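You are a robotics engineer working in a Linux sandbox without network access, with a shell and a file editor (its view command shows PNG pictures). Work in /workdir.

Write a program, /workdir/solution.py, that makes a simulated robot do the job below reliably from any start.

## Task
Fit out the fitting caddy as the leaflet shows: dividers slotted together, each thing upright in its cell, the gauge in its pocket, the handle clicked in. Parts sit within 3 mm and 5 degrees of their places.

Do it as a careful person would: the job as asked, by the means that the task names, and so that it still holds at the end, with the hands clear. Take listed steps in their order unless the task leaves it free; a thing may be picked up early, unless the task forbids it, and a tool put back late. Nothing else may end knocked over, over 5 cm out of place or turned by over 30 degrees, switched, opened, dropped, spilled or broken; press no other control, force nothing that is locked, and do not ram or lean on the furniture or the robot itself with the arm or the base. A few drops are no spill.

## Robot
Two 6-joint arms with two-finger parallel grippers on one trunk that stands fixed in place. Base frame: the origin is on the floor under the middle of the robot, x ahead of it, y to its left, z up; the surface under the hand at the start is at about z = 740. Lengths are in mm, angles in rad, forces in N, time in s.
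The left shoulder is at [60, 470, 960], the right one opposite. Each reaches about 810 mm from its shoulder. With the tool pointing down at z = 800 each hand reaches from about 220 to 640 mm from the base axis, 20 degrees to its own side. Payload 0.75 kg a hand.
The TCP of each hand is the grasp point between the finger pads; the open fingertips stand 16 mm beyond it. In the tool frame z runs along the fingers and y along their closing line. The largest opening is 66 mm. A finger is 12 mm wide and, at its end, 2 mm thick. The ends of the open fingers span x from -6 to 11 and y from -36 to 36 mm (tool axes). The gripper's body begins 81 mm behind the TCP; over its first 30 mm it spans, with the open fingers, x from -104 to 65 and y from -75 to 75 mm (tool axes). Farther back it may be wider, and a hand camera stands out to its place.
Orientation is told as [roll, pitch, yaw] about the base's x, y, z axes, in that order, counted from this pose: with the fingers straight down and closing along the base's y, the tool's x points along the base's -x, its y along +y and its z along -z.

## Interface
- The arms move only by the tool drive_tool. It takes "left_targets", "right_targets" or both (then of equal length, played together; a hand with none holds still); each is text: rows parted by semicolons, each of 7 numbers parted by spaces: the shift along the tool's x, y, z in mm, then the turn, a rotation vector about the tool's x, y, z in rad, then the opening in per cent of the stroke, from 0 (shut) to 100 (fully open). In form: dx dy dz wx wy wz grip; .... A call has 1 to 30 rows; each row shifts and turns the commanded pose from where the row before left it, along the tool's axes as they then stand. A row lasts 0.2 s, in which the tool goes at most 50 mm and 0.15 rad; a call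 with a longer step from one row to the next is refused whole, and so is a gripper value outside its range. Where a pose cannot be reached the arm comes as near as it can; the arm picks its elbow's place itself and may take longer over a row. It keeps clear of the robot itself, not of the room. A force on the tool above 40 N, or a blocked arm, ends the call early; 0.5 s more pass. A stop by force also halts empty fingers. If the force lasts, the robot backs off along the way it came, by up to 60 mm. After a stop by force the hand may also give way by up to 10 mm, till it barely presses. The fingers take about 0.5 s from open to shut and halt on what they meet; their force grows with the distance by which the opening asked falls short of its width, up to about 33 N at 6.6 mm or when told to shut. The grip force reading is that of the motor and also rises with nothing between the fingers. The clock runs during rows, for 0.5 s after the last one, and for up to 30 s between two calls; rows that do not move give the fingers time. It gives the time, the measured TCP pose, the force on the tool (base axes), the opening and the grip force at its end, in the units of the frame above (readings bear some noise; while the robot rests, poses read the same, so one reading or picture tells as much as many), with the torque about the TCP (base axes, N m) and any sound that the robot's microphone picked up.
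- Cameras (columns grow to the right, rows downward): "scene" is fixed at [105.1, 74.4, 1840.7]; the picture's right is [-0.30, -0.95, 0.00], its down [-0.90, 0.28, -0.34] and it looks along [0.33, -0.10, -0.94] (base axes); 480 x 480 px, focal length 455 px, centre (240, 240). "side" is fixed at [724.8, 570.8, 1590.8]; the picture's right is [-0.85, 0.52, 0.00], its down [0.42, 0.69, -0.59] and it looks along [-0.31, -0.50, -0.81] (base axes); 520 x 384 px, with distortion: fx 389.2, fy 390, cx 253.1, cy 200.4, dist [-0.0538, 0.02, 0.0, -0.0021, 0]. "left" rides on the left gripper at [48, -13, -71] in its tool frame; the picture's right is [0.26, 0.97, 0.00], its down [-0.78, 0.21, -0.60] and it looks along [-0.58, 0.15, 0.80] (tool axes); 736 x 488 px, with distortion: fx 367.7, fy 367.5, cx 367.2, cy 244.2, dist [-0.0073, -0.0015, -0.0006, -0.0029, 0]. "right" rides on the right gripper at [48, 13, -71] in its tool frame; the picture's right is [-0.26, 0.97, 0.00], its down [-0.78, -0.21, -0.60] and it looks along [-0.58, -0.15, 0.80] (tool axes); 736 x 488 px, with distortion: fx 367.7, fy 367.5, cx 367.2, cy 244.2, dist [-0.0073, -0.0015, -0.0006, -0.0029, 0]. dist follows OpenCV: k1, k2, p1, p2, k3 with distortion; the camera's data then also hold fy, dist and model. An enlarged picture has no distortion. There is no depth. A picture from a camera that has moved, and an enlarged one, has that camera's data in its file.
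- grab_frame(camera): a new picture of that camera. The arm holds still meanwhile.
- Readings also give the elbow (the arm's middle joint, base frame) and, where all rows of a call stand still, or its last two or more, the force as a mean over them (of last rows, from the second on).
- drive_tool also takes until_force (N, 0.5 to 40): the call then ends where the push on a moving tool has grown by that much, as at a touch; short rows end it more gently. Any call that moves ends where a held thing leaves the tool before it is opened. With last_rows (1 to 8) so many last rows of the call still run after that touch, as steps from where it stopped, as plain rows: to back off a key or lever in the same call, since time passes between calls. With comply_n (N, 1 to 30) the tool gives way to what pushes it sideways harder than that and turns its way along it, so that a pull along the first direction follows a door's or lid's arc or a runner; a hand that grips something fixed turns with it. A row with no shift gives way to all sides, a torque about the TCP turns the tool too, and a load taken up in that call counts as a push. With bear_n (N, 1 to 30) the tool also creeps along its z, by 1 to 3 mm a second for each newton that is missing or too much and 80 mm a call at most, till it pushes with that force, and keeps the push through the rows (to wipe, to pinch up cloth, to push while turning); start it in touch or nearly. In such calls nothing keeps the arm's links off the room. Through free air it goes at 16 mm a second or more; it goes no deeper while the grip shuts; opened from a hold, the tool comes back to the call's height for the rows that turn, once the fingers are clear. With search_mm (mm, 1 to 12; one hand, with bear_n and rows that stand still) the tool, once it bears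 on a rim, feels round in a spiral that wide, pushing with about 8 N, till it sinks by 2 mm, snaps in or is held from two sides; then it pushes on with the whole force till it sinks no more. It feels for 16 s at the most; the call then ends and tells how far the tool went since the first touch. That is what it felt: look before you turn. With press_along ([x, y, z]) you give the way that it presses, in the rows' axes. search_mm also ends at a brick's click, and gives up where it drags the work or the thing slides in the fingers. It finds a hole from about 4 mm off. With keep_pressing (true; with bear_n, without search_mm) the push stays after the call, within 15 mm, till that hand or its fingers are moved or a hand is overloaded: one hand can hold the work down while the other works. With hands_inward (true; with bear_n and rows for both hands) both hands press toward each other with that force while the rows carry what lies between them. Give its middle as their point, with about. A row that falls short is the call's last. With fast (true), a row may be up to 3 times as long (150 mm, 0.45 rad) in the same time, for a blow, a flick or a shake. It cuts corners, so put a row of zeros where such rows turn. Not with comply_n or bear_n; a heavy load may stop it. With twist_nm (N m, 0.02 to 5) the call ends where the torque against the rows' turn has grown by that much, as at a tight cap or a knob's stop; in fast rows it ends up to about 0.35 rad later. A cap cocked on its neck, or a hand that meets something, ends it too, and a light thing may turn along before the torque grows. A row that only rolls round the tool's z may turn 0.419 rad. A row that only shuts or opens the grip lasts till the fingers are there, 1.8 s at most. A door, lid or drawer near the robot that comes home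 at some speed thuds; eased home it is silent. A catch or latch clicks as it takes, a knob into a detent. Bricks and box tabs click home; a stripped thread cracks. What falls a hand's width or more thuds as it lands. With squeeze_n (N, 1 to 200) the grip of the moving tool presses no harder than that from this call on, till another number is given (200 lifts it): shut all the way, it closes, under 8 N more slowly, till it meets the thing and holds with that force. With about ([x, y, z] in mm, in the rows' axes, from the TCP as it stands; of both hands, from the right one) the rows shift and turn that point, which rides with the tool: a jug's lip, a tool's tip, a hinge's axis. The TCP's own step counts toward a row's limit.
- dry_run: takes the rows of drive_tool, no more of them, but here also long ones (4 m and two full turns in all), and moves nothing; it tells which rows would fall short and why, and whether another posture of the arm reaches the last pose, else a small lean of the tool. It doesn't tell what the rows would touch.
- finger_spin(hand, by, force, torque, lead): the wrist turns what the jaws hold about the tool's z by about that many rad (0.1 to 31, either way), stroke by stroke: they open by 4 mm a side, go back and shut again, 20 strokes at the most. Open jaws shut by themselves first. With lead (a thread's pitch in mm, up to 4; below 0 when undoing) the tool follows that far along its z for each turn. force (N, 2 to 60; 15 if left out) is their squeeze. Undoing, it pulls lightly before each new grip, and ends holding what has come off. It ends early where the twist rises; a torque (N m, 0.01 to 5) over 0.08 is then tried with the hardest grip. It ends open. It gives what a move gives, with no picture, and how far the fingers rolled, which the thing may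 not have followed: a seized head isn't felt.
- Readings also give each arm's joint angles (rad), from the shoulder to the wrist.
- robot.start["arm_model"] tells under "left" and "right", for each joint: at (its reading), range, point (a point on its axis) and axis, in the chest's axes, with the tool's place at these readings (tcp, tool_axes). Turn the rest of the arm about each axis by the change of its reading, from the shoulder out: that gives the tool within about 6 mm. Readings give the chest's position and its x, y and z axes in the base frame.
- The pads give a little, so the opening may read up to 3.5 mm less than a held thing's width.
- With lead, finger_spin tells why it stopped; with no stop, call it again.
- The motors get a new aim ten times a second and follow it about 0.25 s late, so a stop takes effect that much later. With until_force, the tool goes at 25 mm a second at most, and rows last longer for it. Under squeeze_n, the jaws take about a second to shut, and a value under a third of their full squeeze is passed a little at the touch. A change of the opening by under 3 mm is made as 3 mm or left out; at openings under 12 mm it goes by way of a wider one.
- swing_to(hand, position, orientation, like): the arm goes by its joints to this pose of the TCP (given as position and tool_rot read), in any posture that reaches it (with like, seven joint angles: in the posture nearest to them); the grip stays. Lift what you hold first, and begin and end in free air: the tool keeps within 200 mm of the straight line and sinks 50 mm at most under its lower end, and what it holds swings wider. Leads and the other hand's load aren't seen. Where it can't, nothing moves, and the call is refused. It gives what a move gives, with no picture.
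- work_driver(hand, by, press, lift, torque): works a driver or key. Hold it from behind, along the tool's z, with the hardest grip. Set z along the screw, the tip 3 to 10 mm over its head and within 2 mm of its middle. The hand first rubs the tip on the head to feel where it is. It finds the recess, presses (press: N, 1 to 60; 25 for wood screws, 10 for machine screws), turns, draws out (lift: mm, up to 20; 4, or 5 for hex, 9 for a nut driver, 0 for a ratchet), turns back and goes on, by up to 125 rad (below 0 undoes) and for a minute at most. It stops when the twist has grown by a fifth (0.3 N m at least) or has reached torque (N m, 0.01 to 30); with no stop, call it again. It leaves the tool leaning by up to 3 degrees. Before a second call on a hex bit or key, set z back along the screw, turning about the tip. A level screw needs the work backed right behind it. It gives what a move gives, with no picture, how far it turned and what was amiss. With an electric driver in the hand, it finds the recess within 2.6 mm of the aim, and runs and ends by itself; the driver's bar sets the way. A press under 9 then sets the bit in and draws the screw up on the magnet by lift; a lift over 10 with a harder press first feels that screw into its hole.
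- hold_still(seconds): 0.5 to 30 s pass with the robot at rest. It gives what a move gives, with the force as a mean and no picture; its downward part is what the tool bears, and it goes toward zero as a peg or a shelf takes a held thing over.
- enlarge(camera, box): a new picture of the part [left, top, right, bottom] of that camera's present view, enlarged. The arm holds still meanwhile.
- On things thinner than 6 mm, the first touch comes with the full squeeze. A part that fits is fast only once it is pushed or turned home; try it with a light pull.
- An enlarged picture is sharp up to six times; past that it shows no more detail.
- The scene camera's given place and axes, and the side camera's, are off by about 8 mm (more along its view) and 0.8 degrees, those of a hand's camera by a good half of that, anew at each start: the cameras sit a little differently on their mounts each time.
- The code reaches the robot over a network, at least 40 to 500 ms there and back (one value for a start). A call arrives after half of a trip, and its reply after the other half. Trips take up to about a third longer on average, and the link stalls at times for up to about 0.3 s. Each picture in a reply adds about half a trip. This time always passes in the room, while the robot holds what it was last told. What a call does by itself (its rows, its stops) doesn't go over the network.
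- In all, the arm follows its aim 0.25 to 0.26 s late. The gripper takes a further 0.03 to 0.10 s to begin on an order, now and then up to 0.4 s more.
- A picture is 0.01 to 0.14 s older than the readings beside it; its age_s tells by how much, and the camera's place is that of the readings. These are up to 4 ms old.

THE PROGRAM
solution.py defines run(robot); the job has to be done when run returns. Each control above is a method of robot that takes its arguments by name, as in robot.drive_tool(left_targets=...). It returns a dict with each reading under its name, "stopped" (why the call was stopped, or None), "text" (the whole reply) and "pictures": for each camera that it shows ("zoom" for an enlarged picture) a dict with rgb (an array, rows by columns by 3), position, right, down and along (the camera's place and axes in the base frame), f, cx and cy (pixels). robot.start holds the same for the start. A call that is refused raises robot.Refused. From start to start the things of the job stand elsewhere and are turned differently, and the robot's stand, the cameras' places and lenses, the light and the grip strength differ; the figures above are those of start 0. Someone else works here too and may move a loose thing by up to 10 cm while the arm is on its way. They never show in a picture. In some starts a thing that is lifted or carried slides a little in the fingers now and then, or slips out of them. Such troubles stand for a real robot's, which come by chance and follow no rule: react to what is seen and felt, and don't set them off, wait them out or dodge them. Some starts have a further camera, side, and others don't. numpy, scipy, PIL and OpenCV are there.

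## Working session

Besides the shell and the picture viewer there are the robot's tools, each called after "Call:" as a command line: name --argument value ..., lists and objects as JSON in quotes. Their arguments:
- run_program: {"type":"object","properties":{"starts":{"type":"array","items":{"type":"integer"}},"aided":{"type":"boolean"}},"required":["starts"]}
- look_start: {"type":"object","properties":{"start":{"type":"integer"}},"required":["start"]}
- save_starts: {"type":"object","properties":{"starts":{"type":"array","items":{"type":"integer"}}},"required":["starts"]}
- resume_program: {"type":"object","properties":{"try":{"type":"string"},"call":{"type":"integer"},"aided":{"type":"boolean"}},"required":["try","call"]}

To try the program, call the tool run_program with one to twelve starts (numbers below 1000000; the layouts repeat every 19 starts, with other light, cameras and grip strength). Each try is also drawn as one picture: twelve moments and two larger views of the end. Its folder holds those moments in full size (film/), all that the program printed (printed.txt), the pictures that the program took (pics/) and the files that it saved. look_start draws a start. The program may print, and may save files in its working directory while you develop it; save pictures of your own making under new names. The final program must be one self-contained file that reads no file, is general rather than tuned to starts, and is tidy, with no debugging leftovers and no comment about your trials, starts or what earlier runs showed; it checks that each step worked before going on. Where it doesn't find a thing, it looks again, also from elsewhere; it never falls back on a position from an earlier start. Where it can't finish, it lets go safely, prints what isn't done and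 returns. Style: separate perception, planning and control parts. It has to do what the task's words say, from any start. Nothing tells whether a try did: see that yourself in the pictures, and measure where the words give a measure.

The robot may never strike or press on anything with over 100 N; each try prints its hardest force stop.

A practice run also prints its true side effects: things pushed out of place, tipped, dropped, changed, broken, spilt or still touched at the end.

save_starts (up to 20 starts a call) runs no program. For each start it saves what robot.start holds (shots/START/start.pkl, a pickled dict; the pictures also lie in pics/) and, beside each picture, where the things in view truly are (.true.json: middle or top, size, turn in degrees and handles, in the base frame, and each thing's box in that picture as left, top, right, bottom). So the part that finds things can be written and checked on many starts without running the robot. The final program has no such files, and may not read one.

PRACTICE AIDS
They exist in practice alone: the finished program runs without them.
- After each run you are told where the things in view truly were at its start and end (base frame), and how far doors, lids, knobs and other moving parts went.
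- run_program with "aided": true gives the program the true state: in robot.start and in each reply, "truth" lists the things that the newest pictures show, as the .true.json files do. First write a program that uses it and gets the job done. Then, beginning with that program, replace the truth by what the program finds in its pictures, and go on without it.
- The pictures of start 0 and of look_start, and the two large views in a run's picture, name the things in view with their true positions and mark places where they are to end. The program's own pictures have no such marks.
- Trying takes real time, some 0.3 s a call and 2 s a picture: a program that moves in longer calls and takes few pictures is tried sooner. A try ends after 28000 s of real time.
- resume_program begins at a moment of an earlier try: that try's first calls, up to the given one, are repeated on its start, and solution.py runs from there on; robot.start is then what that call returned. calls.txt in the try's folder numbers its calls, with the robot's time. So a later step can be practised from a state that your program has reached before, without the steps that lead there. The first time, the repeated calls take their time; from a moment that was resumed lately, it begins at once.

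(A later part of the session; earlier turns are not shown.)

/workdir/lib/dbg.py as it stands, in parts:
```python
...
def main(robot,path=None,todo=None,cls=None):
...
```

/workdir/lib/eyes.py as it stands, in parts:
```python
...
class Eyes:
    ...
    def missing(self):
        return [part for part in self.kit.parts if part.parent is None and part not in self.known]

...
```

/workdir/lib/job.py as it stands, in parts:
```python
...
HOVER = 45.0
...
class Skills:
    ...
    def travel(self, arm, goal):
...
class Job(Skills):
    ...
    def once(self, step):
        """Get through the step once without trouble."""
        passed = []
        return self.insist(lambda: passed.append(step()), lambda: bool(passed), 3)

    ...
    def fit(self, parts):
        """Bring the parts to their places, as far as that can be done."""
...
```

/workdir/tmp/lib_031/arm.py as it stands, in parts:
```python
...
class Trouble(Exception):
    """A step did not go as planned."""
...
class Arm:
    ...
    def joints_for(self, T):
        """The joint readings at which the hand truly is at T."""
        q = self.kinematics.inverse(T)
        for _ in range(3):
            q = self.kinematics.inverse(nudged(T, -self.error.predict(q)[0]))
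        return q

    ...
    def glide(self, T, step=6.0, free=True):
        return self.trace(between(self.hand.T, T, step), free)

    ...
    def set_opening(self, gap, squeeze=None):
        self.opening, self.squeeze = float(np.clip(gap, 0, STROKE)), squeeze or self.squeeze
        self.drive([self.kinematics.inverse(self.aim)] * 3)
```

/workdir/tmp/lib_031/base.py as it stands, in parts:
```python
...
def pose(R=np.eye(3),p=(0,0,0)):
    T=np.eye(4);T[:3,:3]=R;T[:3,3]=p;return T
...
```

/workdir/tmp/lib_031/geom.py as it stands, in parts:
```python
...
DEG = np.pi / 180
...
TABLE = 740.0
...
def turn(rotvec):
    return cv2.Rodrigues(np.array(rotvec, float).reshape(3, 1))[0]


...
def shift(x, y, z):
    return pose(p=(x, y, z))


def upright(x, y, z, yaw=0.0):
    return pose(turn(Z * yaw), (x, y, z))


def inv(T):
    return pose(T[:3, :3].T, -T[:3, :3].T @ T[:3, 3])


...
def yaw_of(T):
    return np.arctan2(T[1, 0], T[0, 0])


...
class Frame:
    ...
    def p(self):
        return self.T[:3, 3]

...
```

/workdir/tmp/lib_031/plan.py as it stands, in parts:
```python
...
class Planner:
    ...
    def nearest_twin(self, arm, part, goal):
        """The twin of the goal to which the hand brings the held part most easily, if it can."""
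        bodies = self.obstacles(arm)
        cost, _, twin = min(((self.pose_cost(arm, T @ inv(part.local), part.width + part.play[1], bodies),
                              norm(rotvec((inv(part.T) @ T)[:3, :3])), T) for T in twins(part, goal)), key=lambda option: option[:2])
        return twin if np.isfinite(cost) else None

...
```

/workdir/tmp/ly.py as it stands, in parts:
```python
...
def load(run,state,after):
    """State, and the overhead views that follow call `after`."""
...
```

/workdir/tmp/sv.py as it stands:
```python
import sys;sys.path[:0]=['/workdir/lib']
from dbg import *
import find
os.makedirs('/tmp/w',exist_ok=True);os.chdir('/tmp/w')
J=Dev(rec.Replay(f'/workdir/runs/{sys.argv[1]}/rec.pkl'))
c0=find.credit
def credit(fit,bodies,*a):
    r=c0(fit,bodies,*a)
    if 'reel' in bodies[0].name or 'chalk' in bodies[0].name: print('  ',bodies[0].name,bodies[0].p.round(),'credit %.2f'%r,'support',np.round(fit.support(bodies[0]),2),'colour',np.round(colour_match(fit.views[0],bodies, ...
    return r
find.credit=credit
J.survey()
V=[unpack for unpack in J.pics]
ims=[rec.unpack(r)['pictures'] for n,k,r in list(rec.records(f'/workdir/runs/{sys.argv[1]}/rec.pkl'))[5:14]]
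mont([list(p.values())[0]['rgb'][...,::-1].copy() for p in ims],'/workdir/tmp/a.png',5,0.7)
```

View /workdir/tmp/a.png

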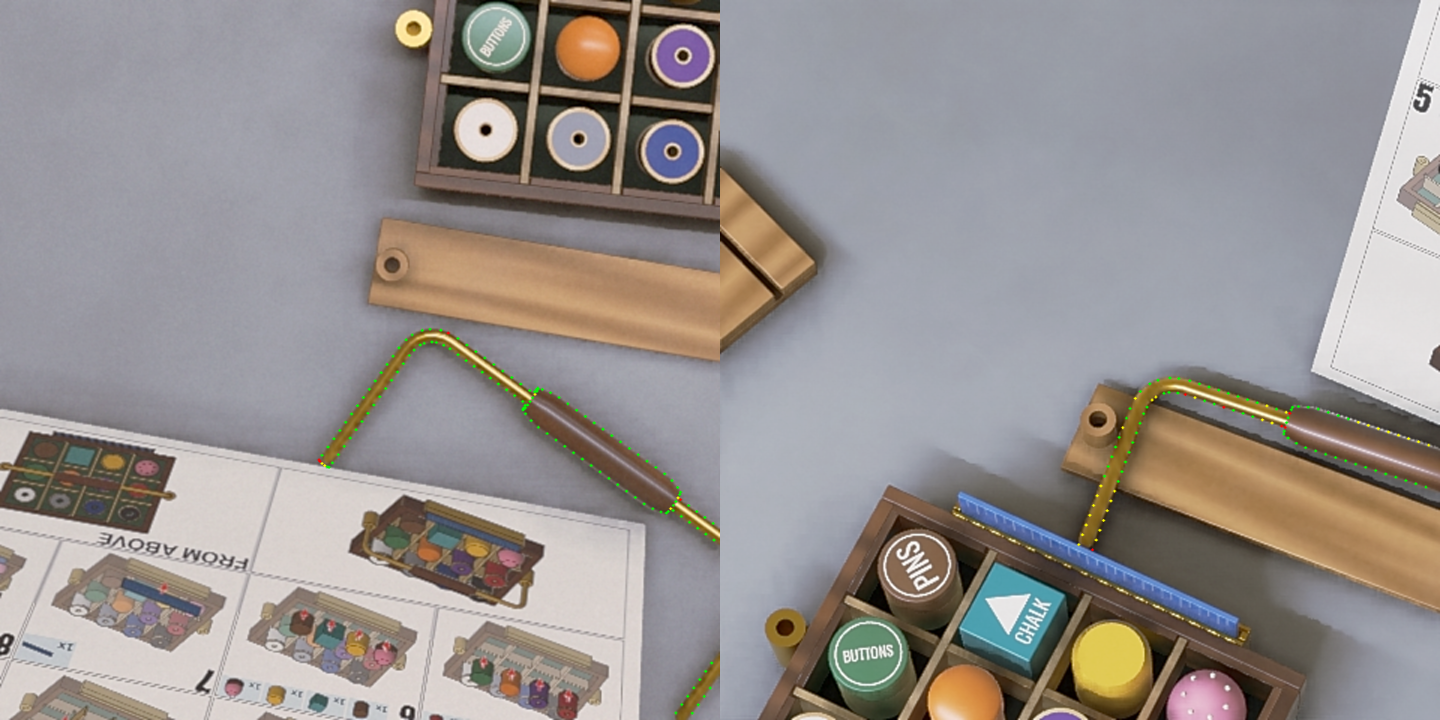

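```bash
cd /workdir; cat > lib/drop.py <<'E'
"""Development only: lets parts fall on purpose, to practise the recovery."""
from dbg import *
class Drop(Dev):
    LIMIT=2700;TRIES=6
    drops={}
    def take(s,arm,part,grip):
        if part.name not in s.drops: return super().take(arm,part,grip)
        h,roll,to=s.drops.pop(part.name)
        super().take(arm,part,grip)
        T=upright(*to[:2],TABLE+h,to[2]*DEG) if to else shift(0,0,h-HOVER)@part.T
        T=T@pose(turn(X*roll*DEG))
        T=s.planner.nearest_twin(arm,part,T) if to else T
        s.travel(arm,arm.joints_for(T@inv(part.local))) if to else arm.glide(T@inv(part.local))
        print('DROP',part.name,part.p.round(),'c',s.robot.n);arm.set_opening(part.width+8)
        raise Trouble('dropped')
def scenario(robot,plan,path=None):
    n=int(os.getcwd().split('start')[-1])
    if n not in plan: return main(robot)
    def todo(J):
        if not path: J.once(J.survey);print('missing',[p.name for p in J.eyes.missing()])
        by={p.name:p for p in J.kit.steps}
        for name,*d in plan[n]:
            if d: J.drops[name]=d
            try: J.fit([by[name]])
            except (rec.End,Hopeless) as e:
                print('FAILED',name,e)
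                if 'watchdog' in str(e) or any(a.held for a in J.arms): return
    main(robot,path,todo,Drop)
E
cat > solution.py <<'E'
import sys;sys.path.insert(0,'/workdir/lib')
from drop import *
def run(robot):
    scenario(robot,{0:[('long divider 1',30,12,(330,190,20)),('long divider 2',),('short divider 1',30,12,(380,560,60)),('gauge',30,12,(400,200,0))],
      7:[('long divider 1',),('long divider 2',),('short divider 1',30,12,(300,200,110)),('short divider 2',50,25,None),('short divider 3',50,-25,None)],
      2:[('handle',30,10,(400,560,0)),('gauge',50,25,None),('long divider 1',50,25,None)]})
E
cat > tmp/lay.py <<'E'
import json,glob,sys
for n in sys.argv[1:]:
    t=json.load(open(sorted(glob.glob(f'/workdir/shots/{n}/pics/*scene.true.json'))[0]))
    t=t if isinstance(t,list) else t.get('things',t)
    print(n,[(o['name'][:9],[round(v) for v in o['middle'][:2]],round(o.get('turn',o.get('turn_deg',0)) or 0)) for o in t if 'middle' in o][:7])
E
python tmp/lay.py 0 7 2
```

```text
0 []
7 []
2 []
```

```bash
cd /workdir; cat > tmp/lay.py <<'E'
import pickle,glob,sys,numpy as np
sys.path.insert(0,'/workdir/lib')
from dbg import *
for d in sys.argv[1:]:
    st=pickle.load(open(sorted(glob.glob(f'/workdir/runs/{d}/state_*.pkl'),key=lambda s:int(s.split('_')[-1][:-4]))[0],'rb'))
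    print(d,[(n,st['parts'][n][0][:2,3].round().tolist(),round(yaw_of(st['parts'][n][0])/DEG)) for n in('caddy','rack','stand')])
E
python tmp/lay.py 030_start0 030_start7 029_start40
```

```text
030_start0 [('caddy', [384.0, -11.0], -90), ('rack', [421.0, 335.0], -94), ('stand', [532.0, 21.0], 96)]
030_start7 [('caddy', [422.0, 133.0], -94), ('rack', [517.0, 427.0], -107), ('stand', [577.0, 139.0], 88)]
029_start40 [('caddy', [417.0, 60.0], -79), ('rack', [448.0, 350.0], -93), ('stand', [629.0, 63.0], 90)]
```

```bash
cd /workdir; cat > solution.py <<'E'
import sys;sys.path.insert(0,'/workdir/lib')
from drop import *
def run(robot):
    scenario(robot,{0:[('long divider 1',30,12,(400,178,0)),('long divider 2',),('short divider 1',30,12,(380,540,60)),('gauge',30,12,(400,180,0))],
      7:[('long divider 1',),('long divider 2',),('short divider 1',30,12,(300,400,110)),('short divider 2',50,25,None),('short divider 3',50,-25,None)],
      2:[('handle',25,10,(430,565,0)),('gauge',50,25,None),('long divider 2',50,25,None)]})
E
OMP_NUM_THREADS=1 timeout 500 python tmp/mock.py "[0]" 2>&1 | tail -3; OMP_NUM_THREADS=1 python tmp/sv.py 031_start38 | tail -2
```

```text
0 l0/1 l12/2 l0/1 l12/2 l21/4 r28/3 r21/1 r12/1 r0/1 r21/1 r12/1 r0/0 r0/1 r12/3s r0/2 r0/1 r12/1 I2 l0/1 l26/1 Pr0 I2 rows 2657 ease 0.14 18s
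   purple reel [ 587. -318.  740.] credit 0.56 support [  0.52 103.49] colour [0.6 1. ] tint [-0.2   0.11  0.11]
   chalk box [ 514. -241.  740.] credit 0.50 support [ 0.51 31.4 ] colour [0.49 1.  ] tint [-0.1   0.09  0.1 ]
```

Call:
run_program --starts '[57,59,60,61,62,64,66,0,7,2]'

```text
start 57: the program ran to its end; ended at 1361 s after 649 calls; force stops 0; side effects: none; picture: runs/032_start57/film.png
truly, at the start (base frame, mm): fitting caddy middle [378.0, -10.0, 758.0], turned -90.0 degrees; long divider middle [398.0, 337.0, 760.0], turned -93.0 degrees; long divider middle [523.0, 330.0, 760.0], turned -93.0 degrees; short divider middle [356.0, 340.0, 760.0], turned -93.0 degrees; short divider middle [440.0, 335.0, 760.0], turned -93.0 degrees; short divider middle [482.0, 332.0, 760.0], turned -93.0 degrees; hem gauge middle [314.0, 342.0, 762.0], turned -93.0 degrees; thread reel middle [357.0, -408.0, 767.0], turned -155.0 degrees; thread reel middle [566.0, -157.0, 767.0], turned -180.0 degrees; thread reel middle [590.0, -393.0, 767.0], turned -130.0 degrees; thread reel middle [293.0, -206.0, 767.0], turned -24.0 degrees; thread reel middle [597.0, -239.0, 767.0], turned -169.0 degrees; thread reel middle [587.0, -326.0, 767.0], turned -128.0 degrees; needle case middle [431.0, -409.0, 768.0], turned -86.0 degrees; button pot middle [450.0, -325.0, 764.0], turned -141.0 degrees; pincushion middle [344.0, -333.0, 765.0], turned 90.0 degrees
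truly, at the end (base frame, mm): fitting caddy middle [379.0, -11.0, 758.0], turned -90.0 degrees; long divider middle [358.0, -11.0, 760.0], turned -90.0 degrees; long divider middle [409.0, -11.0, 760.0], turned -90.0 degrees; short divider middle [384.0, 41.0, 760.0], turned 0.0 degrees; short divider middle [384.0, -11.0, 760.0], turned 0.0 degrees; short divider middle [384.0, -63.0, 760.0], turned 0.0 degrees; hem gauge middle [312.0, 342.0, 762.0], turned -93.0 degrees; thread reel middle [435.0, 67.0, 773.0], turned -35.0 degrees; thread reel middle [435.0, 16.0, 773.0], turned -179.0 degrees; thread reel middle [436.0, -36.0, 773.0], turned -85.0 degrees; thread reel middle [437.0, -89.0, 773.0], turned -23.0 degrees; thread reel middle [383.0, 67.0, 773.0], turned -125.0 degrees; thread reel middle [383.0, 16.0, 773.0], turned -99.0 degrees; needle case middle [385.0, -36.0, 775.0], turned -40.0 degrees; button pot middle [385.0, -89.0, 770.0], turned -110.0 degrees; pincushion middle [332.0, 66.0, 771.0], turned 90.0 degrees
 c590
   found pin pot None [ 875. -192.  758.] x [ 0.02  0.01 -1.  ] z [0.16 0.99 0.02] tilt 89 moved ?
  saved at call 599
Trying again: no hand can take the pin pot where it seems to be.
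REVIEW c600
   found pin pot None [ 858. -189.  758.] x [ 0.04  0.01 -1.  ] z [0.28 0.96 0.02] tilt 89 moved ?
  saved at call 609
Trying again: no hand can take the pin pot where it seems to be.
REVIEW c610
   found pin pot None [ 863. -172.  758.] x [ 0.02  0.02 -1.  ] z [0.23 0.97 0.02] tilt 89 moved ?
  saved at call 619
Trying again: no hand can take the pin pot where it seems to be.
REVIEW c620
   found pin pot None [ 886. -132.  758.] x [-0.02 -0.01 -1.  ] z [-0.96  0.29  0.02] tilt 89 moved ?
  saved at call 629
Trying again: no hand can take the pin pot where it seems to be.
REVIEW c630
   found pin pot None [ 879. -172.  758.] x [ 0.01  0.01 -1.  ] z [0.13 0.99 0.01] tilt 89 moved ?
  saved at call 639
Trying again: no hand can take the pin pot where it seems to be.
REVIEW c640
   found pin pot None [ 887. -233.  758.] x [ 0.03 -0.03 -1.  ] z [-0.42 -0.91  0.02] tilt 89 moved ?
  saved at call 649
END too many tries
{'swing_to': (2, 3), 'grab_frame': (125, 170), 'enlarge': (173, 261), 'drive_tool': (349, 937)}
UNDONE ['pin pot', 'gauge', 'handle'] calls 649 t 1217 real 1699 cpu 282

start 59: the program ran to its end; ended at 1266 s after 732 calls; force stops 0; side effects: none; picture: runs/032_start59/film.png
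truly, at the start (base frame, mm): fitting caddy middle [412.0, 59.0, 758.0], turned -79.0 degrees; long divider middle [428.0, 351.0, 760.0], turned -93.0 degrees; long divider middle [554.0, 343.0, 760.0], turned -93.0 degrees; short divider middle [386.0, 353.0, 760.0], turned -93.0 degrees; short divider middle [470.0, 348.0, 760.0], turned -93.0 degrees; short divider middle [512.0, 346.0, 760.0], turned -93.0 degrees; hem gauge middle [344.0, 356.0, 762.0], turned -93.0 degrees; thread reel middle [631.0, -432.0, 767.0], turned -121.0 degrees; thread reel middle [615.0, -120.0, 767.0], turned 39.0 degrees; thread reel middle [623.0, -311.0, 767.0], turned -133.0 degrees; thread reel middle [502.0, -134.0, 767.0], turned 121.0 degrees; thread reel middle [453.0, -288.0, 767.0], turned 143.0 degrees; thread reel middle [427.0, -405.0, 767.0], turned -30.0 degrees; needle case middle [335.0, -417.0, 768.0], turned -84.0 degrees; button pot middle [540.0, -237.0, 764.0], turned -27.0 degrees; pincushion middle [399.0, -161.0, 765.0], turned 91.0 degrees
truly, at the end (base frame, mm): fitting caddy middle [412.0, 59.0, 758.0], turned -79.0 degrees; long divider middle [391.0, 55.0, 760.0], turned -79.0 degrees; long divider middle [443.0, 65.0, 760.0], turned -79.0 degrees; short divider middle [407.0, 111.0, 760.0], turned 11.0 degrees; short divider middle [417.0, 60.0, 760.0], turned 11.0 degrees; short divider middle [427.0, 8.0, 760.0], turned 11.0 degrees; hem gauge middle [326.0, 43.0, 778.0], turned -79.0 degrees; thread reel middle [453.0, 145.0, 773.0], turned -24.0 degrees; thread reel middle [463.0, 95.0, 773.0], turned 67.0 degrees; thread reel middle [474.0, 45.0, 773.0], turned -93.0 degrees; thread reel middle [482.0, -7.0, 773.0], turned 135.0 degrees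; thread reel middle [403.0, 137.0, 773.0], turned 84.0 degrees; thread reel middle [412.0, 86.0, 773.0], turned -65.0 degrees; needle case middle [423.0, 34.0, 775.0], turned 16.0 degrees; button pot middle [432.0, -16.0, 770.0], turned -1.0 degrees; pincushion middle [353.0, 126.0, 771.0], turned 146.0 degrees
ng divider 2   0.51   33 [ 0.5  2.5 -0.5  3.8 -0.  -0.2] 
   short divider 1  0.49   68 [-0.1 -0.   0.4 -0.2 -0.1  0.1] 
   short divider 2  0.52   48 [-0.3 -0.1  0.5 -0.6 -0.2  0. ] 
   short divider 3  0.48   44 [-0.1 -0.3  0.3 -0.1 -0.1  0.1] 
   black reel       0.63  105 [-0.7 -0.7  0.   0.   0.  -0. ] 
   blue reel        0.53   98 [-0.1  0.9  0.   0.   0.   0. ] 
   grey reel        0.51  121 [ 1.6 -0.3  0.   0.   0.  -0. ] 
   white reel       0.40  123 [-0.2  0.2  0.   0.   0.  -0. ] 
   red reel         0.60  182 [ 1.1 -0.1  0.   0.   0.   0. ] 
   purple reel      0.54  174 [0.5 1.1 0.  0.  0.  0. ] 
   needle case      0.39   53 [ 0.6 -0.8  0.   0.   0.  -0. ] 
   button pot       0.43  122 [ 0.3 -0.1  0.   0.   0.  -0. ] 
   pincushion       0.51  113 [ 0.  -0.6  0.   0.   0.  -0. ] 
   yellow pot       0.44   81 [-0.2  0.9  0.   0.   0.  -0. ] 
   chalk box        0.42   62 [0.1 1.2 0.  0.  0.  0. ] 
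   pin pot          0.46  158 [-1.1 -0.3  0.   0.   0.  -0. ] 
   gauge            0.72  109 [-0.1  0.2 -0.2 -0.2 -0.1 -0.1] 
   handle           0.64  258 [-0.  -0.4 -0.4 -0.2 -0.   0.1] 
  saved at call 730
  saved at call 732
{'swing_to': (2, 3), 'grab_frame': (146, 153), 'enlarge': (128, 123), 'drive_tool': (456, 1099)}
UNDONE [] calls 732 t 1266 real 1561 cpu 158

start 60: the program ran to its end; ended at 1760 s after 932 calls; force stops 0; side effects: none; picture: runs/032_start60/film.png
truly, at the start (base frame, mm): fitting caddy middle [447.0, 79.0, 758.0], turned -81.0 degrees; long divider middle [485.0, 361.0, 760.0], turned -81.0 degrees; long divider middle [609.0, 381.0, 760.0], turned -81.0 degrees; short divider middle [443.0, 354.0, 760.0], turned -81.0 degrees; short divider middle [526.0, 367.0, 760.0], turned -81.0 degrees; short divider middle [568.0, 374.0, 760.0], turned -81.0 degrees; hem gauge middle [402.0, 347.0, 762.0], turned -81.0 degrees; thread reel middle [574.0, -387.0, 767.0], turned -103.0 degrees; thread reel middle [606.0, -149.0, 767.0], turned -94.0 degrees; thread reel middle [373.0, -390.0, 767.0], turned 123.0 degrees; thread reel middle [310.0, -135.0, 767.0], turned -103.0 degrees; thread reel middle [592.0, -250.0, 767.0], turned 156.0 degrees; thread reel middle [313.0, -200.0, 767.0], turned 118.0 degrees; needle case middle [523.0, -240.0, 768.0], turned -152.0 degrees; button pot middle [404.0, -465.0, 764.0], turned 86.0 degrees; pincushion middle [398.0, -150.0, 765.0], turned -2.0 degrees
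truly, at the end (base frame, mm): fitting caddy middle [448.0, 80.0, 758.0], turned -81.0 degrees; long divider middle [427.0, 76.0, 760.0], turned -81.0 degrees; long divider middle [478.0, 85.0, 760.0], turned -81.0 degrees; short divider middle [445.0, 132.0, 760.0], turned 9.0 degrees; short divider middle [453.0, 81.0, 760.0], turned 9.0 degrees; short divider middle [460.0, 30.0, 760.0], turned 9.0 degrees; hem gauge middle [361.0, 67.0, 778.0], turned -81.0 degrees; thread reel middle [492.0, 165.0, 773.0], turned -4.0 degrees; thread reel middle [501.0, 113.0, 773.0], turned -40.0 degrees; thread reel middle [507.0, 63.0, 773.0], turned -168.0 degrees; thread reel middle [515.0, 11.0, 773.0], turned -80.0 degrees; thread reel middle [441.0, 156.0, 773.0], turned 164.0 degrees; thread reel middle [448.0, 107.0, 773.0], turned -136.0 degrees; needle case middle [457.0, 56.0, 775.0], turned -143.0 degrees; button pot middle [465.0, 3.0, 770.0], turned -176.0 degrees; pincushion middle [390.0, 149.0, 771.0], turned -24.0 degrees

   long divider 2   0.52   35 [-0.8  0.1 -0.3 -0.   0.  -0. ] 
   short divider 1  0.47   71 [ 0.   0.3  0.5  0.4 -0.1  0. ] 
   short divider 2  0.48   49 [-0.2  0.   0.7 -0.2 -0.1  0. ] 
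   short divider 3  0.41   62 [-0.2  0.2  0.5 -0.3  0.   0. ] 
   black reel       0.57  132 [0.2 0.2 0.  0.  0.  0. ] 
   blue reel        0.59  130 [1.3 0.6 0.  0.  0.  0. ] 
   grey reel        0.52  129 [-0.3 -0.2  0.   0.   0.   0. ] 
   white reel       0.37  139 [-0.2 -0.8  0.   0.   0.  -0. ] 
   red reel         0.59  198 [ 0.8 -0.7  0.   0.   0.  -0. ] 
   purple reel      0.52  189 [ 0.6  0.6  0.   0.   0.  -0. ] 
   needle case      0.34   61 [1.1 0.3 0.  0.  0.  0. ] 
   button pot       0.40  140 [ 0.1 -1.3  0.   0.   0.  -0. ] 
   pincushion       0.49  127 [ 0.7 -0.3  0.   0.   0.   0. ] 
   yellow pot       0.49   87 [ 1.1 -0.   0.   0.   0.  -0. ] 
   chalk box        0.35   61 [ 0.1 -0.5  0.   0.   0.   0. ] 
   pin pot          0.48  148 [-0.4 -0.5  0.   0.   0.  -0. ] 
   gauge            0.68   88 [-0.8  0.1 -0.3 -0.3 -0.   0. ] 
   handle           0.60  257 [-0.1 -0.6 -0.2 -0.3  0.1  0.1] 
  saved at call 930
  saved at call 932
{'swing_to': (2, 3), 'grab_frame': (178, 184), 'enlarge': (159, 173), 'drive_tool': (593, 1449)}
UNDONE [] calls 932 t 1760 real 2061 cpu 209

start 61: the program ran to its end; ended at 1832 s after 1014 calls; force stops 0; side effects: none; picture: runs/032_start61/film.png
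truly, at the start (base frame, mm): fitting caddy middle [363.0, 118.0, 758.0], turned 105.0 degrees; long divider middle [394.0, 444.0, 760.0], turned -101.0 degrees; long divider middle [518.0, 421.0, 760.0], turned -101.0 degrees; short divider middle [353.0, 452.0, 760.0], turned -101.0 degrees; short divider middle [435.0, 436.0, 760.0], turned -101.0 degrees; short divider middle [476.0, 429.0, 760.0], turned -101.0 degrees; hem gauge middle [311.0, 459.0, 762.0], turned -101.0 degrees; thread reel middle [414.0, -75.0, 767.0], turned 28.0 degrees; thread reel middle [383.0, -152.0, 767.0], turned -58.0 degrees; thread reel middle [559.0, -116.0, 767.0], turned 137.0 degrees; thread reel middle [575.0, -346.0, 767.0], turned 99.0 degrees; thread reel middle [285.0, -141.0, 767.0], turned 25.0 degrees; thread reel middle [500.0, -328.0, 767.0], turned -9.0 degrees; needle case middle [430.0, -288.0, 768.0], turned -119.0 degrees; button pot middle [649.0, -345.0, 764.0], turned -51.0 degrees; pincushion middle [613.0, -202.0, 765.0], turned -90.0 degrees
truly, at the end (base frame, mm): fitting caddy middle [364.0, 118.0, 758.0], turned 106.0 degrees; long divider middle [385.0, 124.0, 760.0], turned 106.0 degrees; long divider middle [335.0, 110.0, 760.0], turned 106.0 degrees; short divider middle [374.0, 66.0, 760.0], turned -164.0 degrees; short divider middle [359.0, 116.0, 760.0], turned -164.0 degrees; short divider middle [345.0, 167.0, 760.0], turned -164.0 degrees; hem gauge middle [449.0, 142.0, 778.0], turned 106.0 degrees; thread reel middle [331.0, 28.0, 773.0], turned 43.0 degrees; thread reel middle [316.0, 78.0, 773.0], turned -42.0 degrees; thread reel middle [303.0, 128.0, 773.0], turned 171.0 degrees; thread reel middle [288.0, 177.0, 773.0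], turned 139.0 degrees; thread reel middle [380.0, 42.0, 773.0], turned 26.0 degrees; thread reel middle [367.0, 93.0, 773.0], turned 6.0 degrees; needle case middle [354.0, 141.0, 775.0], turned -40.0 degrees; button pot middle [338.0, 192.0, 770.0], turned 42.0 degrees; pincushion middle [430.0, 56.0, 771.0], turned 104.0 degrees
r 2   0.44  132 [ 0.1  0.2 -0.4  0.2  0.1 -0. ] 
   short divider 1  0.47   56 [-0.1 -0.6  0.1 -0.3  0.   0. ] 
   short divider 2  0.50   51 [-0.1 -0.4  0.3 -0.2 -0.1  0. ] 
   short divider 3  0.53   57 [ 0.1  0.2  0.1 -0.7  0.1 -0. ] 
   black reel       0.60  195 [ 0.1 -0.7  0.   0.   0.   0. ] 
   blue reel        0.52  193 [-0.   0.3  0.   0.   0.  -0. ] 
   grey reel        0.46  198 [ 0.8 -0.2  0.   0.   0.  -0. ] 
   white reel       0.37  195 [ 0.4 -0.9  0.   0.   0.  -0. ] 
   red reel         0.55  143 [ 0.1  0.5  0.   0.   0.  -0. ] 
   purple reel      0.56  129 [ 1.3  0.2  0.   0.   0.  -0. ] 
   needle case      0.40   47 [ 0.9  0.2  0.   0.   0.  -0. ] 
   button pot       0.37  109 [-0.7 -0.1  0.   0.   0.   0. ] 
   pincushion       0.62   91 [-0.5  0.1  0.   0.   0.   0. ] 
   yellow pot       0.51   65 [-1.   0.8  0.   0.   0.  -0. ] 
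   chalk box        0.47   43 [-0.2  0.4  0.   0.   0.  -0.1] 
   pin pot          0.44  115 [0.5 0.  0.  0.  0.  0. ] 
   gauge            0.82   77 [-0.1  0.4 -0.6  0.3 -0.2  0.1] 
   handle           0.56  224 [-0.2 -0.4 -0.3 -0.3  0.1 -0.1] 
  saved at call 1012
  saved at call 1014
{'swing_to': (4, 4), 'grab_frame': (196, 226), 'enlarge': (178, 209), 'drive_tool': (636, 1487)}
UNDONE [] calls 1014 t 1832 real 2234 cpu 265

start 62: the program ran to its end; ended at 1331 s after 726 calls; force stops 0; side effects: none; picture: runs/032_start62/film.png
truly, at the start (base frame, mm): fitting caddy middle [485.0, 11.0, 758.0], turned -94.0 degrees; long divider middle [532.0, 288.0, 760.0], turned -73.0 degrees; long divider middle [653.0, 324.0, 760.0], turned -73.0 degrees; short divider middle [492.0, 276.0, 760.0], turned -73.0 degrees; short divider middle [572.0, 300.0, 760.0], turned -73.0 degrees; short divider middle [613.0, 312.0, 760.0], turned -73.0 degrees; hem gauge middle [452.0, 264.0, 762.0], turned -73.0 degrees; thread reel middle [379.0, -396.0, 767.0], turned 166.0 degrees; thread reel middle [366.0, -181.0, 767.0], turned -147.0 degrees; thread reel middle [633.0, -154.0, 767.0], turned 9.0 degrees; thread reel middle [649.0, -416.0, 767.0], turned -53.0 degrees; thread reel middle [398.0, -299.0, 767.0], turned 140.0 degrees; thread reel middle [566.0, -322.0, 767.0], turned -168.0 degrees; needle case middle [507.0, -270.0, 768.0], turned 176.0 degrees; button pot middle [462.0, -478.0, 764.0], turned -104.0 degrees; pincushion middle [537.0, -444.0, 765.0], turned 119.0 degrees
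truly, at the end (base frame, mm): fitting caddy middle [486.0, 11.0, 758.0], turned -94.0 degrees; long divider middle [465.0, 12.0, 760.0], turned -94.0 degrees; long divider middle [517.0, 8.0, 760.0], turned -95.0 degrees; short divider middle [495.0, 62.0, 760.0], turned -4.0 degrees; short divider middle [491.0, 10.0, 760.0], turned -4.0 degrees; short divider middle [487.0, -42.0, 760.0], turned -5.0 degrees; hem gauge middle [399.0, 18.0, 778.0], turned -94.0 degrees; thread reel middle [549.0, 83.0, 773.0], turned -155.0 degrees; thread reel middle [544.0, 32.0, 773.0], turned -48.0 degrees; thread reel middle [540.0, -19.0, 773.0], turned 19.0 degrees; thread reel middle [536.0, -72.0, 773.0], turned -12.0 degrees; thread reel middle [498.0, 88.0, 773.0], turned -90.0 degrees; thread reel middle [493.0, 37.0, 773.0], turned -144.0 degrees; needle case middle [489.0, -14.0, 775.0], turned -158.0 degrees; button pot middle [484.0, -68.0, 770.0], turned -64.0 degrees; pincushion middle [445.0, 93.0, 771.0], turned -110.0 degrees

   long divider 2   0.54   55 [ 0.2  0.7 -0.3  0.6  0.  -0.2] 
   short divider 1  0.49   60 [ 0.6 -0.3  0.2 -0.1 -0.2  0. ] 
   short divider 2  0.47   49 [ 0.4 -0.4  0.1 -0.3 -0.2  0. ] 
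   short divider 3  0.48   49 [ 0.3 -0.3  0.2 -0.4  0.  -0.1] 
   black reel       0.59  133 [0.7 0.1 0.  0.  0.  0. ] 
   blue reel        0.55  123 [ 0.1  0.1  0.   0.   0.  -0. ] 
   grey reel        0.53  111 [-0.4  0.6  0.   0.   0.   0. ] 
   white reel       0.36  130 [-0.7 -0.   0.   0.   0.   0. ] 
   red reel         0.60  148 [ 0.7 -0.5  0.   0.   0.   0. ] 
   purple reel      0.56  136 [0.7 1.1 0.  0.  0.  0. ] 
   needle case      0.38   56 [ 1.2  1.6  0.   0.   0.  -0. ] 
   button pot       0.42  126 [-0.8 -0.2  0.   0.   0.   0. ] 
   pincushion       0.47  114 [0.8 0.7 0.  0.  0.  0. ] 
   yellow pot       0.44   75 [ 1.4  0.7  0.   0.   0.  -0. ] 
   chalk box        0.35   56 [ 1.5 -0.1  0.   0.   0.   0.1] 
   pin pot          0.39  177 [ 0.6 -0.5  0.   0.   0.   0. ] 
   gauge            0.57   90 [-0.4  0.2 -0.2 -0.3  0.1  0.1] 
   handle           0.62  240 [ 0.2  0.5 -0.2  0.5 -0.4 -0.1] 
  saved at call 724
  saved at call 726
{'swing_to': (2, 3), 'grab_frame': (144, 162), 'enlarge': (127, 144), 'drive_tool': (453, 1117)}
UNDONE [] calls 726 t 1331 real 1616 cpu 151

start 64: the program ran to its end; ended at 1685 s after 864 calls; force stops 0; side effects: none; picture: runs/032_start64/film.png
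truly, at the start (base frame, mm): fitting caddy middle [415.0, 133.0, 758.0], turned -93.0 degrees; long divider middle [493.0, 432.0, 760.0], turned -107.0 degrees; long divider middle [614.0, 396.0, 760.0], turned -107.0 degrees; short divider middle [453.0, 445.0, 760.0], turned -107.0 degrees; short divider middle [533.0, 420.0, 760.0], turned -107.0 degrees; short divider middle [573.0, 408.0, 760.0], turned -107.0 degrees; hem gauge middle [413.0, 457.0, 762.0], turned -107.0 degrees; thread reel middle [250.0, -406.0, 767.0], turned -100.0 degrees; thread reel middle [453.0, -91.0, 767.0], turned -160.0 degrees; thread reel middle [318.0, -169.0, 767.0], turned -144.0 degrees; thread reel middle [400.0, -430.0, 767.0], turned 69.0 degrees; thread reel middle [273.0, -96.0, 767.0], turned -98.0 degrees; thread reel middle [597.0, -346.0, 767.0], turned -172.0 degrees; needle case middle [525.0, -217.0, 768.0], turned -35.0 degrees; button pot middle [513.0, -80.0, 764.0], turned -8.0 degrees; pincushion middle [406.0, -317.0, 765.0], turned -111.0 degrees
truly, at the end (base frame, mm): fitting caddy middle [415.0, 133.0, 758.0], turned -93.0 degrees; long divider middle [394.0, 134.0, 760.0], turned 87.0 degrees; long divider middle [446.0, 131.0, 760.0], turned 87.0 degrees; short divider middle [423.0, 184.0, 760.0], turned 177.0 degrees; short divider middle [419.0, 133.0, 760.0], turned 176.0 degrees; short divider middle [417.0, 80.0, 760.0], turned 177.0 degrees; hem gauge middle [327.0, 138.0, 778.0], turned 86.0 degrees; thread reel middle [476.0, 206.0, 773.0], turned -30.0 degrees; thread reel middle [474.0, 155.0, 773.0], turned -75.0 degrees; thread reel middle [471.0, 102.0, 773.0], turned -43.0 degrees; thread reel middle [466.0, 52.0, 773.0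], turned 20.0 degrees; thread reel middle [425.0, 209.0, 773.0], turned -73.0 degrees; thread reel middle [422.0, 158.0, 773.0], turned -86.0 degrees; needle case middle [419.0, 107.0, 775.0], turned -39.0 degrees; button pot middle [416.0, 54.0, 770.0], turned -13.0 degrees; pincushion middle [373.0, 213.0, 771.0], turned -70.0 degrees
ider 2   0.57   55 [-0.1  1.6 -0.3  2.7  0.1  0.1] 
   short divider 1  0.44  102 [ 0.1 -0.2  0.4  0.5  0.   0.1] 
   short divider 2  0.45   69 [-0.4  0.1  0.3  0.  -0.1 -0.2] 
   short divider 3  0.47   64 [ 0.4 -0.5  0.3  0.2 -0.   0. ] 
   black reel       0.61  131 [ 0.1 -0.5  0.   0.   0.   0. ] 
   blue reel        0.62  113 [ 0.4 -0.7  0.   0.   0.  -0. ] 
   grey reel        0.59  125 [ 0.9 -1.5  0.   0.   0.  -0. ] 
   white reel       0.42  136 [-0.5  0.4  0.   0.   0.  -0. ] 
   red reel         0.60  222 [ 1.2  0.1  0.   0.   0.  -0. ] 
   purple reel      0.56  210 [ 0.9 -0.1  0.   0.   0.  -0. ] 
   needle case      0.34   76 [ 1.3 -0.3  0.   0.   0.   0. ] 
   button pot       0.46  191 [-0.1 -0.9  0.   0.   0.  -0. ] 
   pincushion       0.49  143 [0.4 0.7 0.  0.  0.  0. ] 
   yellow pot       0.47   98 [ 0.5  0.6  0.   0.   0.  -0. ] 
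   chalk box        0.41   66 [-0.2 -1.   0.   0.   0.   1. ] 
   pin pot          0.52  208 [-1.   1.5  0.   0.   0.  -0. ] 
   gauge            0.51   99 [-0.5  0.2 -1.2 -0.   0.1 -0.2] 
   handle           0.64  282 [ 0.1 -0.1 -0.2  0.2  0.1  0. ] 
  saved at call 862
  saved at call 864
{'swing_to': (2, 3), 'grab_frame': (168, 193), 'enlarge': (147, 174), 'drive_tool': (547, 1364)}
UNDONE [] calls 864 t 1685 real 1961 cpu 185

start 66: the program ran to its end; ended at 1683 s after 937 calls; force stops 0; side effects: none; picture: runs/032_start66/film.png
truly, at the start (base frame, mm): fitting caddy middle [417.0, 117.0, 758.0], turned -91.0 degrees; long divider middle [434.0, 404.0, 760.0], turned -80.0 degrees; long divider middle [558.0, 426.0, 760.0], turned -80.0 degrees; short divider middle [393.0, 397.0, 760.0], turned -80.0 degrees; short divider middle [475.0, 412.0, 760.0], turned -80.0 degrees; short divider middle [517.0, 419.0, 760.0], turned -80.0 degrees; hem gauge middle [351.0, 390.0, 762.0], turned -80.0 degrees; thread reel middle [442.0, -236.0, 767.0], turned 150.0 degrees; thread reel middle [286.0, -289.0, 767.0], turned 59.0 degrees; thread reel middle [464.0, -317.0, 767.0], turned -176.0 degrees; thread reel middle [390.0, -417.0, 767.0], turned -134.0 degrees; thread reel middle [513.0, -223.0, 767.0], turned -86.0 degrees; thread reel middle [583.0, -354.0, 767.0], turned -4.0 degrees; needle case middle [439.0, -143.0, 768.0], turned -100.0 degrees; button pot middle [598.0, -88.0, 764.0], turned -100.0 degrees; pincushion middle [600.0, -271.0, 765.0], turned -176.0 degrees
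truly, at the end (base frame, mm): fitting caddy middle [417.0, 117.0, 758.0], turned -91.0 degrees; long divider middle [396.0, 117.0, 760.0], turned -91.0 degrees; long divider middle [448.0, 116.0, 760.0], turned -91.0 degrees; short divider middle [423.0, 169.0, 760.0], turned -1.0 degrees; short divider middle [422.0, 117.0, 760.0], turned -1.0 degrees; short divider middle [421.0, 65.0, 760.0], turned -1.0 degrees; hem gauge middle [329.0, 119.0, 778.0], turned -91.0 degrees; thread reel middle [476.0, 194.0, 773.0], turned -155.0 degrees; thread reel middle [474.0, 141.0, 773.0], turned 87.0 degrees; thread reel middle [473.0, 90.0, 773.0], turned -119.0 degrees; thread reel middle [472.0, 38.0, 773.0], turned -177.0 degrees; thread reel middle [423.0, 194.0, 773.0], turned -42.0 degrees; thread reel middle [423.0, 142.0, 773.0], turned 41.0 degrees; needle case middle [423.0, 93.0, 775.0], turned -114.0 degrees; button pot middle [421.0, 39.0, 770.0], turned -85.0 degrees; pincushion middle [373.0, 195.0, 771.0], turned -132.0 degrees
ider 2   0.51   42 [ 0.   2.1 -0.6  3.8 -0.1 -0. ] 
   short divider 1  0.47   78 [-0.2 -0.   0.5  0.6 -0.  -0.1] 
   short divider 2  0.50   51 [ 0.2 -0.5  0.4  0.1 -0.1  0.1] 
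   short divider 3  0.51   51 [ 0.2 -0.5  0.5 -0.2 -0.  -0.1] 
   black reel       0.57  146 [0.3 0.3 0.  0.  0.  0. ] 
   blue reel        0.62  127 [ 0.6 -1.3  0.   0.   0.   0. ] 
   grey reel        0.48  136 [-0.4 -0.1  0.   0.   0.   0. ] 
   white reel       0.36  144 [-0.6  0.2  0.   0.   0.   0. ] 
   red reel         0.60  186 [ 0.5 -1.1  0.   0.   0.   0. ] 
   purple reel      0.56  176 [ 1.  -0.5  0.   0.   0.  -0. ] 
   needle case      0.31   66 [ 2.1  0.3  0.   0.   0.  -0. ] 
   button pot       0.43  163 [-0.6 -0.4  0.   0.   0.  -0. ] 
   pincushion       0.45  125 [ 0.6  0.3  0.   0.   0.  -0. ] 
   yellow pot       0.42   94 [ 0.6 -0.6  0.   0.   0.  -0. ] 
   chalk box        0.30   66 [-0.7  1.9  0.   0.   0.  -1.1] 
   pin pot          0.48  191 [ 0.  -0.5  0.   0.   0.   0. ] 
   gauge            0.42   80 [-0.   0.3 -0.2 -0.7  0.3 -0. ] 
   handle           0.58  249 [ 0.1  0.1 -0.4  0.2  0.2  0.1] 
  saved at call 935
  saved at call 937
{'swing_to': (3, 3), 'grab_frame': (186, 188), 'enlarge': (159, 167), 'drive_tool': (589, 1386)}
UNDONE [] calls 937 t 1683 real 2050 cpu 249

start 0: the program ran to its end; ended at 349 s after 219 calls; force stops 0; side effects: caddy short is still touched; picture: runs/032_start0/film.png
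truly, at the start (base frame, mm): fitting caddy middle [378.0, -10.0, 758.0], turned -90.0 degrees; long divider middle [398.0, 337.0, 760.0], turned -93.0 degrees; long divider middle [523.0, 330.0, 760.0], turned -93.0 degrees; short divider middle [356.0, 340.0, 760.0], turned -93.0 degrees; short divider middle [440.0, 335.0, 760.0], turned -93.0 degrees; short divider middle [482.0, 332.0, 760.0], turned -93.0 degrees; hem gauge middle [314.0, 342.0, 762.0], turned -93.0 degrees; thread reel middle [357.0, -408.0, 767.0], turned -155.0 degrees; thread reel middle [566.0, -157.0, 767.0], turned -180.0 degrees; thread reel middle [590.0, -393.0, 767.0], turned -130.0 degrees; thread reel middle [293.0, -206.0, 767.0], turned -24.0 degrees; thread reel middle [597.0, -239.0, 767.0], turned -169.0 degrees; thread reel middle [587.0, -326.0, 767.0], turned -128.0 degrees; needle case middle [431.0, -409.0, 768.0], turned -86.0 degrees; button pot middle [450.0, -325.0, 764.0], turned -141.0 degrees; pincushion middle [344.0, -333.0, 765.0], turned 90.0 degrees
truly, at the end (base frame, mm): fitting caddy middle [378.0, -10.0, 758.0], turned -90.0 degrees; long divider middle [357.0, -11.0, 760.0], turned -90.0 degrees; long divider middle [410.0, -11.0, 760.0], turned -90.0 degrees; short divider middle [126.0, 505.0, 1117.0], turned -31.0 degrees; short divider middle [439.0, 335.0, 760.0], turned -93.0 degrees; short divider middle [481.0, 333.0, 760.0], turned -93.0 degrees; hem gauge middle [313.0, 342.0, 762.0], turned -93.0 degrees; thread reel middle [357.0, -408.0, 767.0], turned -155.0 degrees; thread reel middle [566.0, -157.0, 767.0], turned -180.0 degrees; thread reel middle [590.0, -393.0, 767.0], turned -130.0 degrees; thread reel middle [293.0, -206.0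, 767.0], turned -24.0 degrees; thread reel middle [597.0, -239.0, 767.0], turned -169.0 degrees; thread reel middle [587.0, -326.0, 767.0], turned -128.0 degrees; needle case middle [431.0, -409.0, 768.0], turned -86.0 degrees; button pot middle [450.0, -325.0, 764.0], turned -141.0 degrees; pincushion middle [344.0, -333.0, 765.0], turned 90.0 degrees
74 [ 0.4  0.  -0.4  0.   0.   0.3]
  saved at call 176
MEETING short divider 1 left cost 3.7 [310.   0. 935.] yaw -90 pads [48. -0. 20.] z [-0.21  0.   -0.98] 0s
Trying again: the left arm was stopped: a pose was out of reach.
REVIEW c178
  saved at call 187
MEETING short divider 1 left cost 3.7 [310.   0. 935.] yaw -90 pads [48. -0. 20.] z [-0.21  0.   -0.98] 0s
Trying again: the left arm was stopped: a pose was out of reach.
REVIEW c188
  saved at call 197
MEETING short divider 1 left cost 3.7 [310.   0. 935.] yaw -90 pads [48. -0. 20.] z [-0.21  0.   -0.98] 0s
Trying again: the left arm was stopped: a pose was out of reach.
REVIEW c198
  saved at call 207
MEETING short divider 1 left cost 3.7 [310.   0. 935.] yaw -90 pads [48. -0. 20.] z [-0.21  0.   -0.98] 0s
Trying again: the left arm was stopped: a pose was out of reach.
REVIEW c208
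  saved at call 217
FAILED short divider 1 too many tries
  saved at call 219
{'swing_to': (3, 4), 'grab_frame': (38, 49), 'enlarge': (74, 68), 'drive_tool': (104, 315)}
UNDONE ['short divider 1', 'short divider 2', 'short divider 3', 'black reel', 'blue reel', 'grey reel', 'white reel', 'red reel', 'purple reel', 'needle case', 'button pot', 'pincushion', 'yellow pot', 'chalk box', 'pin pot', 'gauge', 'handle'] calls 219 t 349 real 499 cpu 41

start 7: the program ran to its end; ended at 718 s after 422 calls; force stops 5, the hardest at 51 N; side effects: none; picture: runs/032_start7/film.png
truly, at the start (base frame, mm): fitting caddy middle [415.0, 133.0, 758.0], turned -93.0 degrees; long divider middle [493.0, 432.0, 760.0], turned -107.0 degrees; long divider middle [614.0, 396.0, 760.0], turned -107.0 degrees; short divider middle [453.0, 445.0, 760.0], turned -107.0 degrees; short divider middle [533.0, 420.0, 760.0], turned -107.0 degrees; short divider middle [573.0, 408.0, 760.0], turned -107.0 degrees; hem gauge middle [413.0, 457.0, 762.0], turned -107.0 degrees; thread reel middle [250.0, -406.0, 767.0], turned -100.0 degrees; thread reel middle [453.0, -91.0, 767.0], turned -160.0 degrees; thread reel middle [318.0, -169.0, 767.0], turned -144.0 degrees; thread reel middle [400.0, -430.0, 767.0], turned 69.0 degrees; thread reel middle [273.0, -96.0, 767.0], turned -98.0 degrees; thread reel middle [597.0, -346.0, 767.0], turned -172.0 degrees; needle case middle [525.0, -217.0, 768.0], turned -35.0 degrees; button pot middle [513.0, -80.0, 764.0], turned -8.0 degrees; pincushion middle [406.0, -317.0, 765.0], turned -111.0 degrees
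truly, at the end (base frame, mm): fitting caddy middle [414.0, 133.0, 758.0], turned -94.0 degrees; long divider middle [393.0, 134.0, 760.0], turned 86.0 degrees; long divider middle [445.0, 131.0, 760.0], turned 86.0 degrees; short divider middle [305.0, 400.0, 742.0], turned 112.0 degrees; short divider middle [419.0, 133.0, 760.0], turned 176.0 degrees; short divider middle [416.0, 80.0, 760.0], turned -4.0 degrees; hem gauge middle [427.0, 446.0, 762.0], turned -105.0 degrees; thread reel middle [250.0, -406.0, 767.0], turned -100.0 degrees; thread reel middle [453.0, -91.0, 767.0], turned -160.0 degrees; thread reel middle [318.0, -169.0, 767.0], turned -144.0 degrees; thread reel middle [400.0, -430.0, 767.0], turned 69.0 degrees; thread reel middle [273.0, -96.0, 767.0], turned -98.0 degrees; thread reel middle [597.0, -346.0, 767.0], turned -172.0 degrees; needle case middle [525.0, -217.0, 768.0], turned -35.0 degrees; button pot middle [513.0, -80.0, 764.0], turned -8.0 degrees; pincushion middle [406.0, -317.0, 765.0], turned -111.0 degrees
pads [-48.   0.  20.] z [ 0.21  0.   -0.98] 1s
  #52 c387 appro78 sup 0.63/0.78 all 0.67/0.68 [-14.5   0.5 -52.6  -0.1   2.2   0.2]
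  #53 c392 appro89 sup 0.70/0.81 all 0.68/0.69 [-0.7 -0.6 -1.1  0.2  0.6 -0.1]
  saved at call 396
  #54 c400 slot_216 sup 0.77/0.46 all 0.60/0.47 gap 3.0 sl [ 0.1  0.1  1.5  0.1 -1.6 -0.3] [ 0.5  0.8 72.  -0.1 -4.   0. ]
  #55 c405 slot_228 sup 0.76/0.48 all 0.56/0.44 gap 3.0 sl [ 0.4  0.1  1.6  0.2 -1.7 -0.4] [ 1.1 -0.6 39.4 -0.1 -3.3 -0.1]
  #56 c408 slot_234 sup 0.72/0.49 all 0.53/0.46 gap 3.0 sl [ 0.4  0.1  1.7  0.1 -1.7 -0.3] [ 2.2 -0.7 29.6  0.1 -3.7 -0. ]
  #57 c411 slot_234 sup 0.75/0.40 all 0.51/0.42 gap 3.0 sl [ 0.4  0.1  1.7  0.1 -1.7 -0.3] [-0.4  0.3 19.6  0.1 -0.7  0.2]
  #58 c415 slot_238 sup 0.65/0.41 all 0.47/0.42 gap 3.0 sl [ 0.3  0.2  1.8  0.1 -1.7 -0.4] [-0.1 -0.2 -0.3  0.1  0.1  0.1]
  #59 c419 slot_241 sup 0.40/0.44 all 0.54/0.43 [ 0.1 -0.5 -0.2 -0.2  0.   0.1]
  saved at call 419
  saved at call 422
{'swing_to': (7, 6), 'grab_frame': (80, 93), 'enlarge': (109, 97), 'drive_tool': (226, 608)}
UNDONE ['short divider 1', 'black reel', 'blue reel', 'grey reel', 'white reel', 'red reel', 'purple reel', 'needle case', 'button pot', 'pincushion', 'yellow pot', 'chalk box', 'pin pot', 'gauge', 'handle'] calls 422 t 718 real 896 cpu 62

start 2: the program ran to its end; ended at 425 s after 297 calls; force stops 0; side effects: none; picture: runs/032_start2/film.png
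truly, at the start (base frame, mm): fitting caddy middle [412.0, 59.0, 758.0], turned -79.0 degrees; long divider middle [428.0, 351.0, 760.0], turned -93.0 degrees; long divider middle [554.0, 343.0, 760.0], turned -93.0 degrees; short divider middle [386.0, 353.0, 760.0], turned -93.0 degrees; short divider middle [470.0, 348.0, 760.0], turned -93.0 degrees; short divider middle [512.0, 346.0, 760.0], turned -93.0 degrees; hem gauge middle [344.0, 356.0, 762.0], turned -93.0 degrees; thread reel middle [630.0, -432.0, 767.0], turned -121.0 degrees; thread reel middle [615.0, -120.0, 767.0], turned 39.0 degrees; thread reel middle [623.0, -311.0, 767.0], turned -133.0 degrees; thread reel middle [502.0, -134.0, 767.0], turned 121.0 degrees; thread reel middle [453.0, -288.0, 767.0], turned 143.0 degrees; thread reel middle [427.0, -405.0, 767.0], turned -30.0 degrees; needle case middle [335.0, -417.0, 768.0], turned -84.0 degrees; button pot middle [540.0, -237.0, 764.0], turned -27.0 degrees; pincushion middle [399.0, -161.0, 765.0], turned 91.0 degrees
truly, at the end (base frame, mm): fitting caddy middle [412.0, 59.0, 758.0], turned -79.0 degrees; long divider middle [426.0, 351.0, 760.0], turned -94.0 degrees; long divider middle [552.0, 341.0, 760.0], turned -94.0 degrees; short divider middle [383.0, 353.0, 760.0], turned -94.0 degrees; short divider middle [468.0, 347.0, 760.0], turned -94.0 degrees; short divider middle [510.0, 345.0, 760.0], turned -94.0 degrees; hem gauge middle [364.0, 354.0, 755.0], turned -94.0 degrees; thread reel middle [630.0, -432.0, 767.0], turned -121.0 degrees; thread reel middle [615.0, -120.0, 767.0], turned 39.0 degrees; thread reel middle [623.0, -311.0, 767.0], turned -133.0 degrees; thread reel middle [502.0, -134.0, 767.0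], turned 121.0 degrees; thread reel middle [453.0, -288.0, 767.0], turned 143.0 degrees; thread reel middle [427.0, -405.0, 767.0], turned -30.0 degrees; needle case middle [335.0, -417.0, 768.0], turned -84.0 degrees; button pot middle [540.0, -237.0, 764.0], turned -27.0 degrees; pincushion middle [399.0, -161.0, 765.0], turned 91.0 degrees
.review()
    ~~~~~~~~~~~^^
  File "/workdir/lib/dbg.py", line 49, in review
    old={b:b.T for b in s.eyes.known};print('REVIEW c%d'%s.robot.n);super().review()
                                                                    ~~~~~~~~~~~~~~^^
  File "/workdir/lib/job.py", line 321, in review
    self.eyes.find(self.eyes.missing(), views)
    ~~~~~~~~~~~~~~^^^^^^^^^^^^^^^^^^^^^^^^^^^^
  File "/workdir/lib/eyes.py", line 91, in find
    for _ in self.guesses(bodies, views):
             ~~~~~~~~~~~~^^^^^^^^^^^^^^^
  File "/workdir/lib/eyes.py", line 79, in guesses
    lay(root, ground, views[0].p)
    ~~~^^^^^^^^^^^^^^^^^^^^^^^^^^
  File "/workdir/lib/find.py", line 130, in lay
    slope_x, slope_y, rise = np.clip(-balance.eqlin.marginals, [-0.6, -0.6, -60], [0.6, 0.6, 60])
                                     ^^^^^^^^^^^^^^^^^^^^^^^^
TypeError: bad operand type for unary -: 'NoneType'

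{'swing_to': (2, 3), 'grab_frame': (54, 64), 'enlarge': (113, 81), 'drive_tool': (128, 306)}
UNDONE ['long divider 1', 'long divider 2', 'short divider 1', 'short divider 2', 'short divider 3', 'black reel', 'blue reel', 'grey reel', 'white reel', 'red reel', 'purple reel', 'needle case', 'button pot', 'pincushion', 'yellow pot', 'chalk box', 'pin pot', 'gauge'] calls 297 t 408 real 557 cpu 78
```

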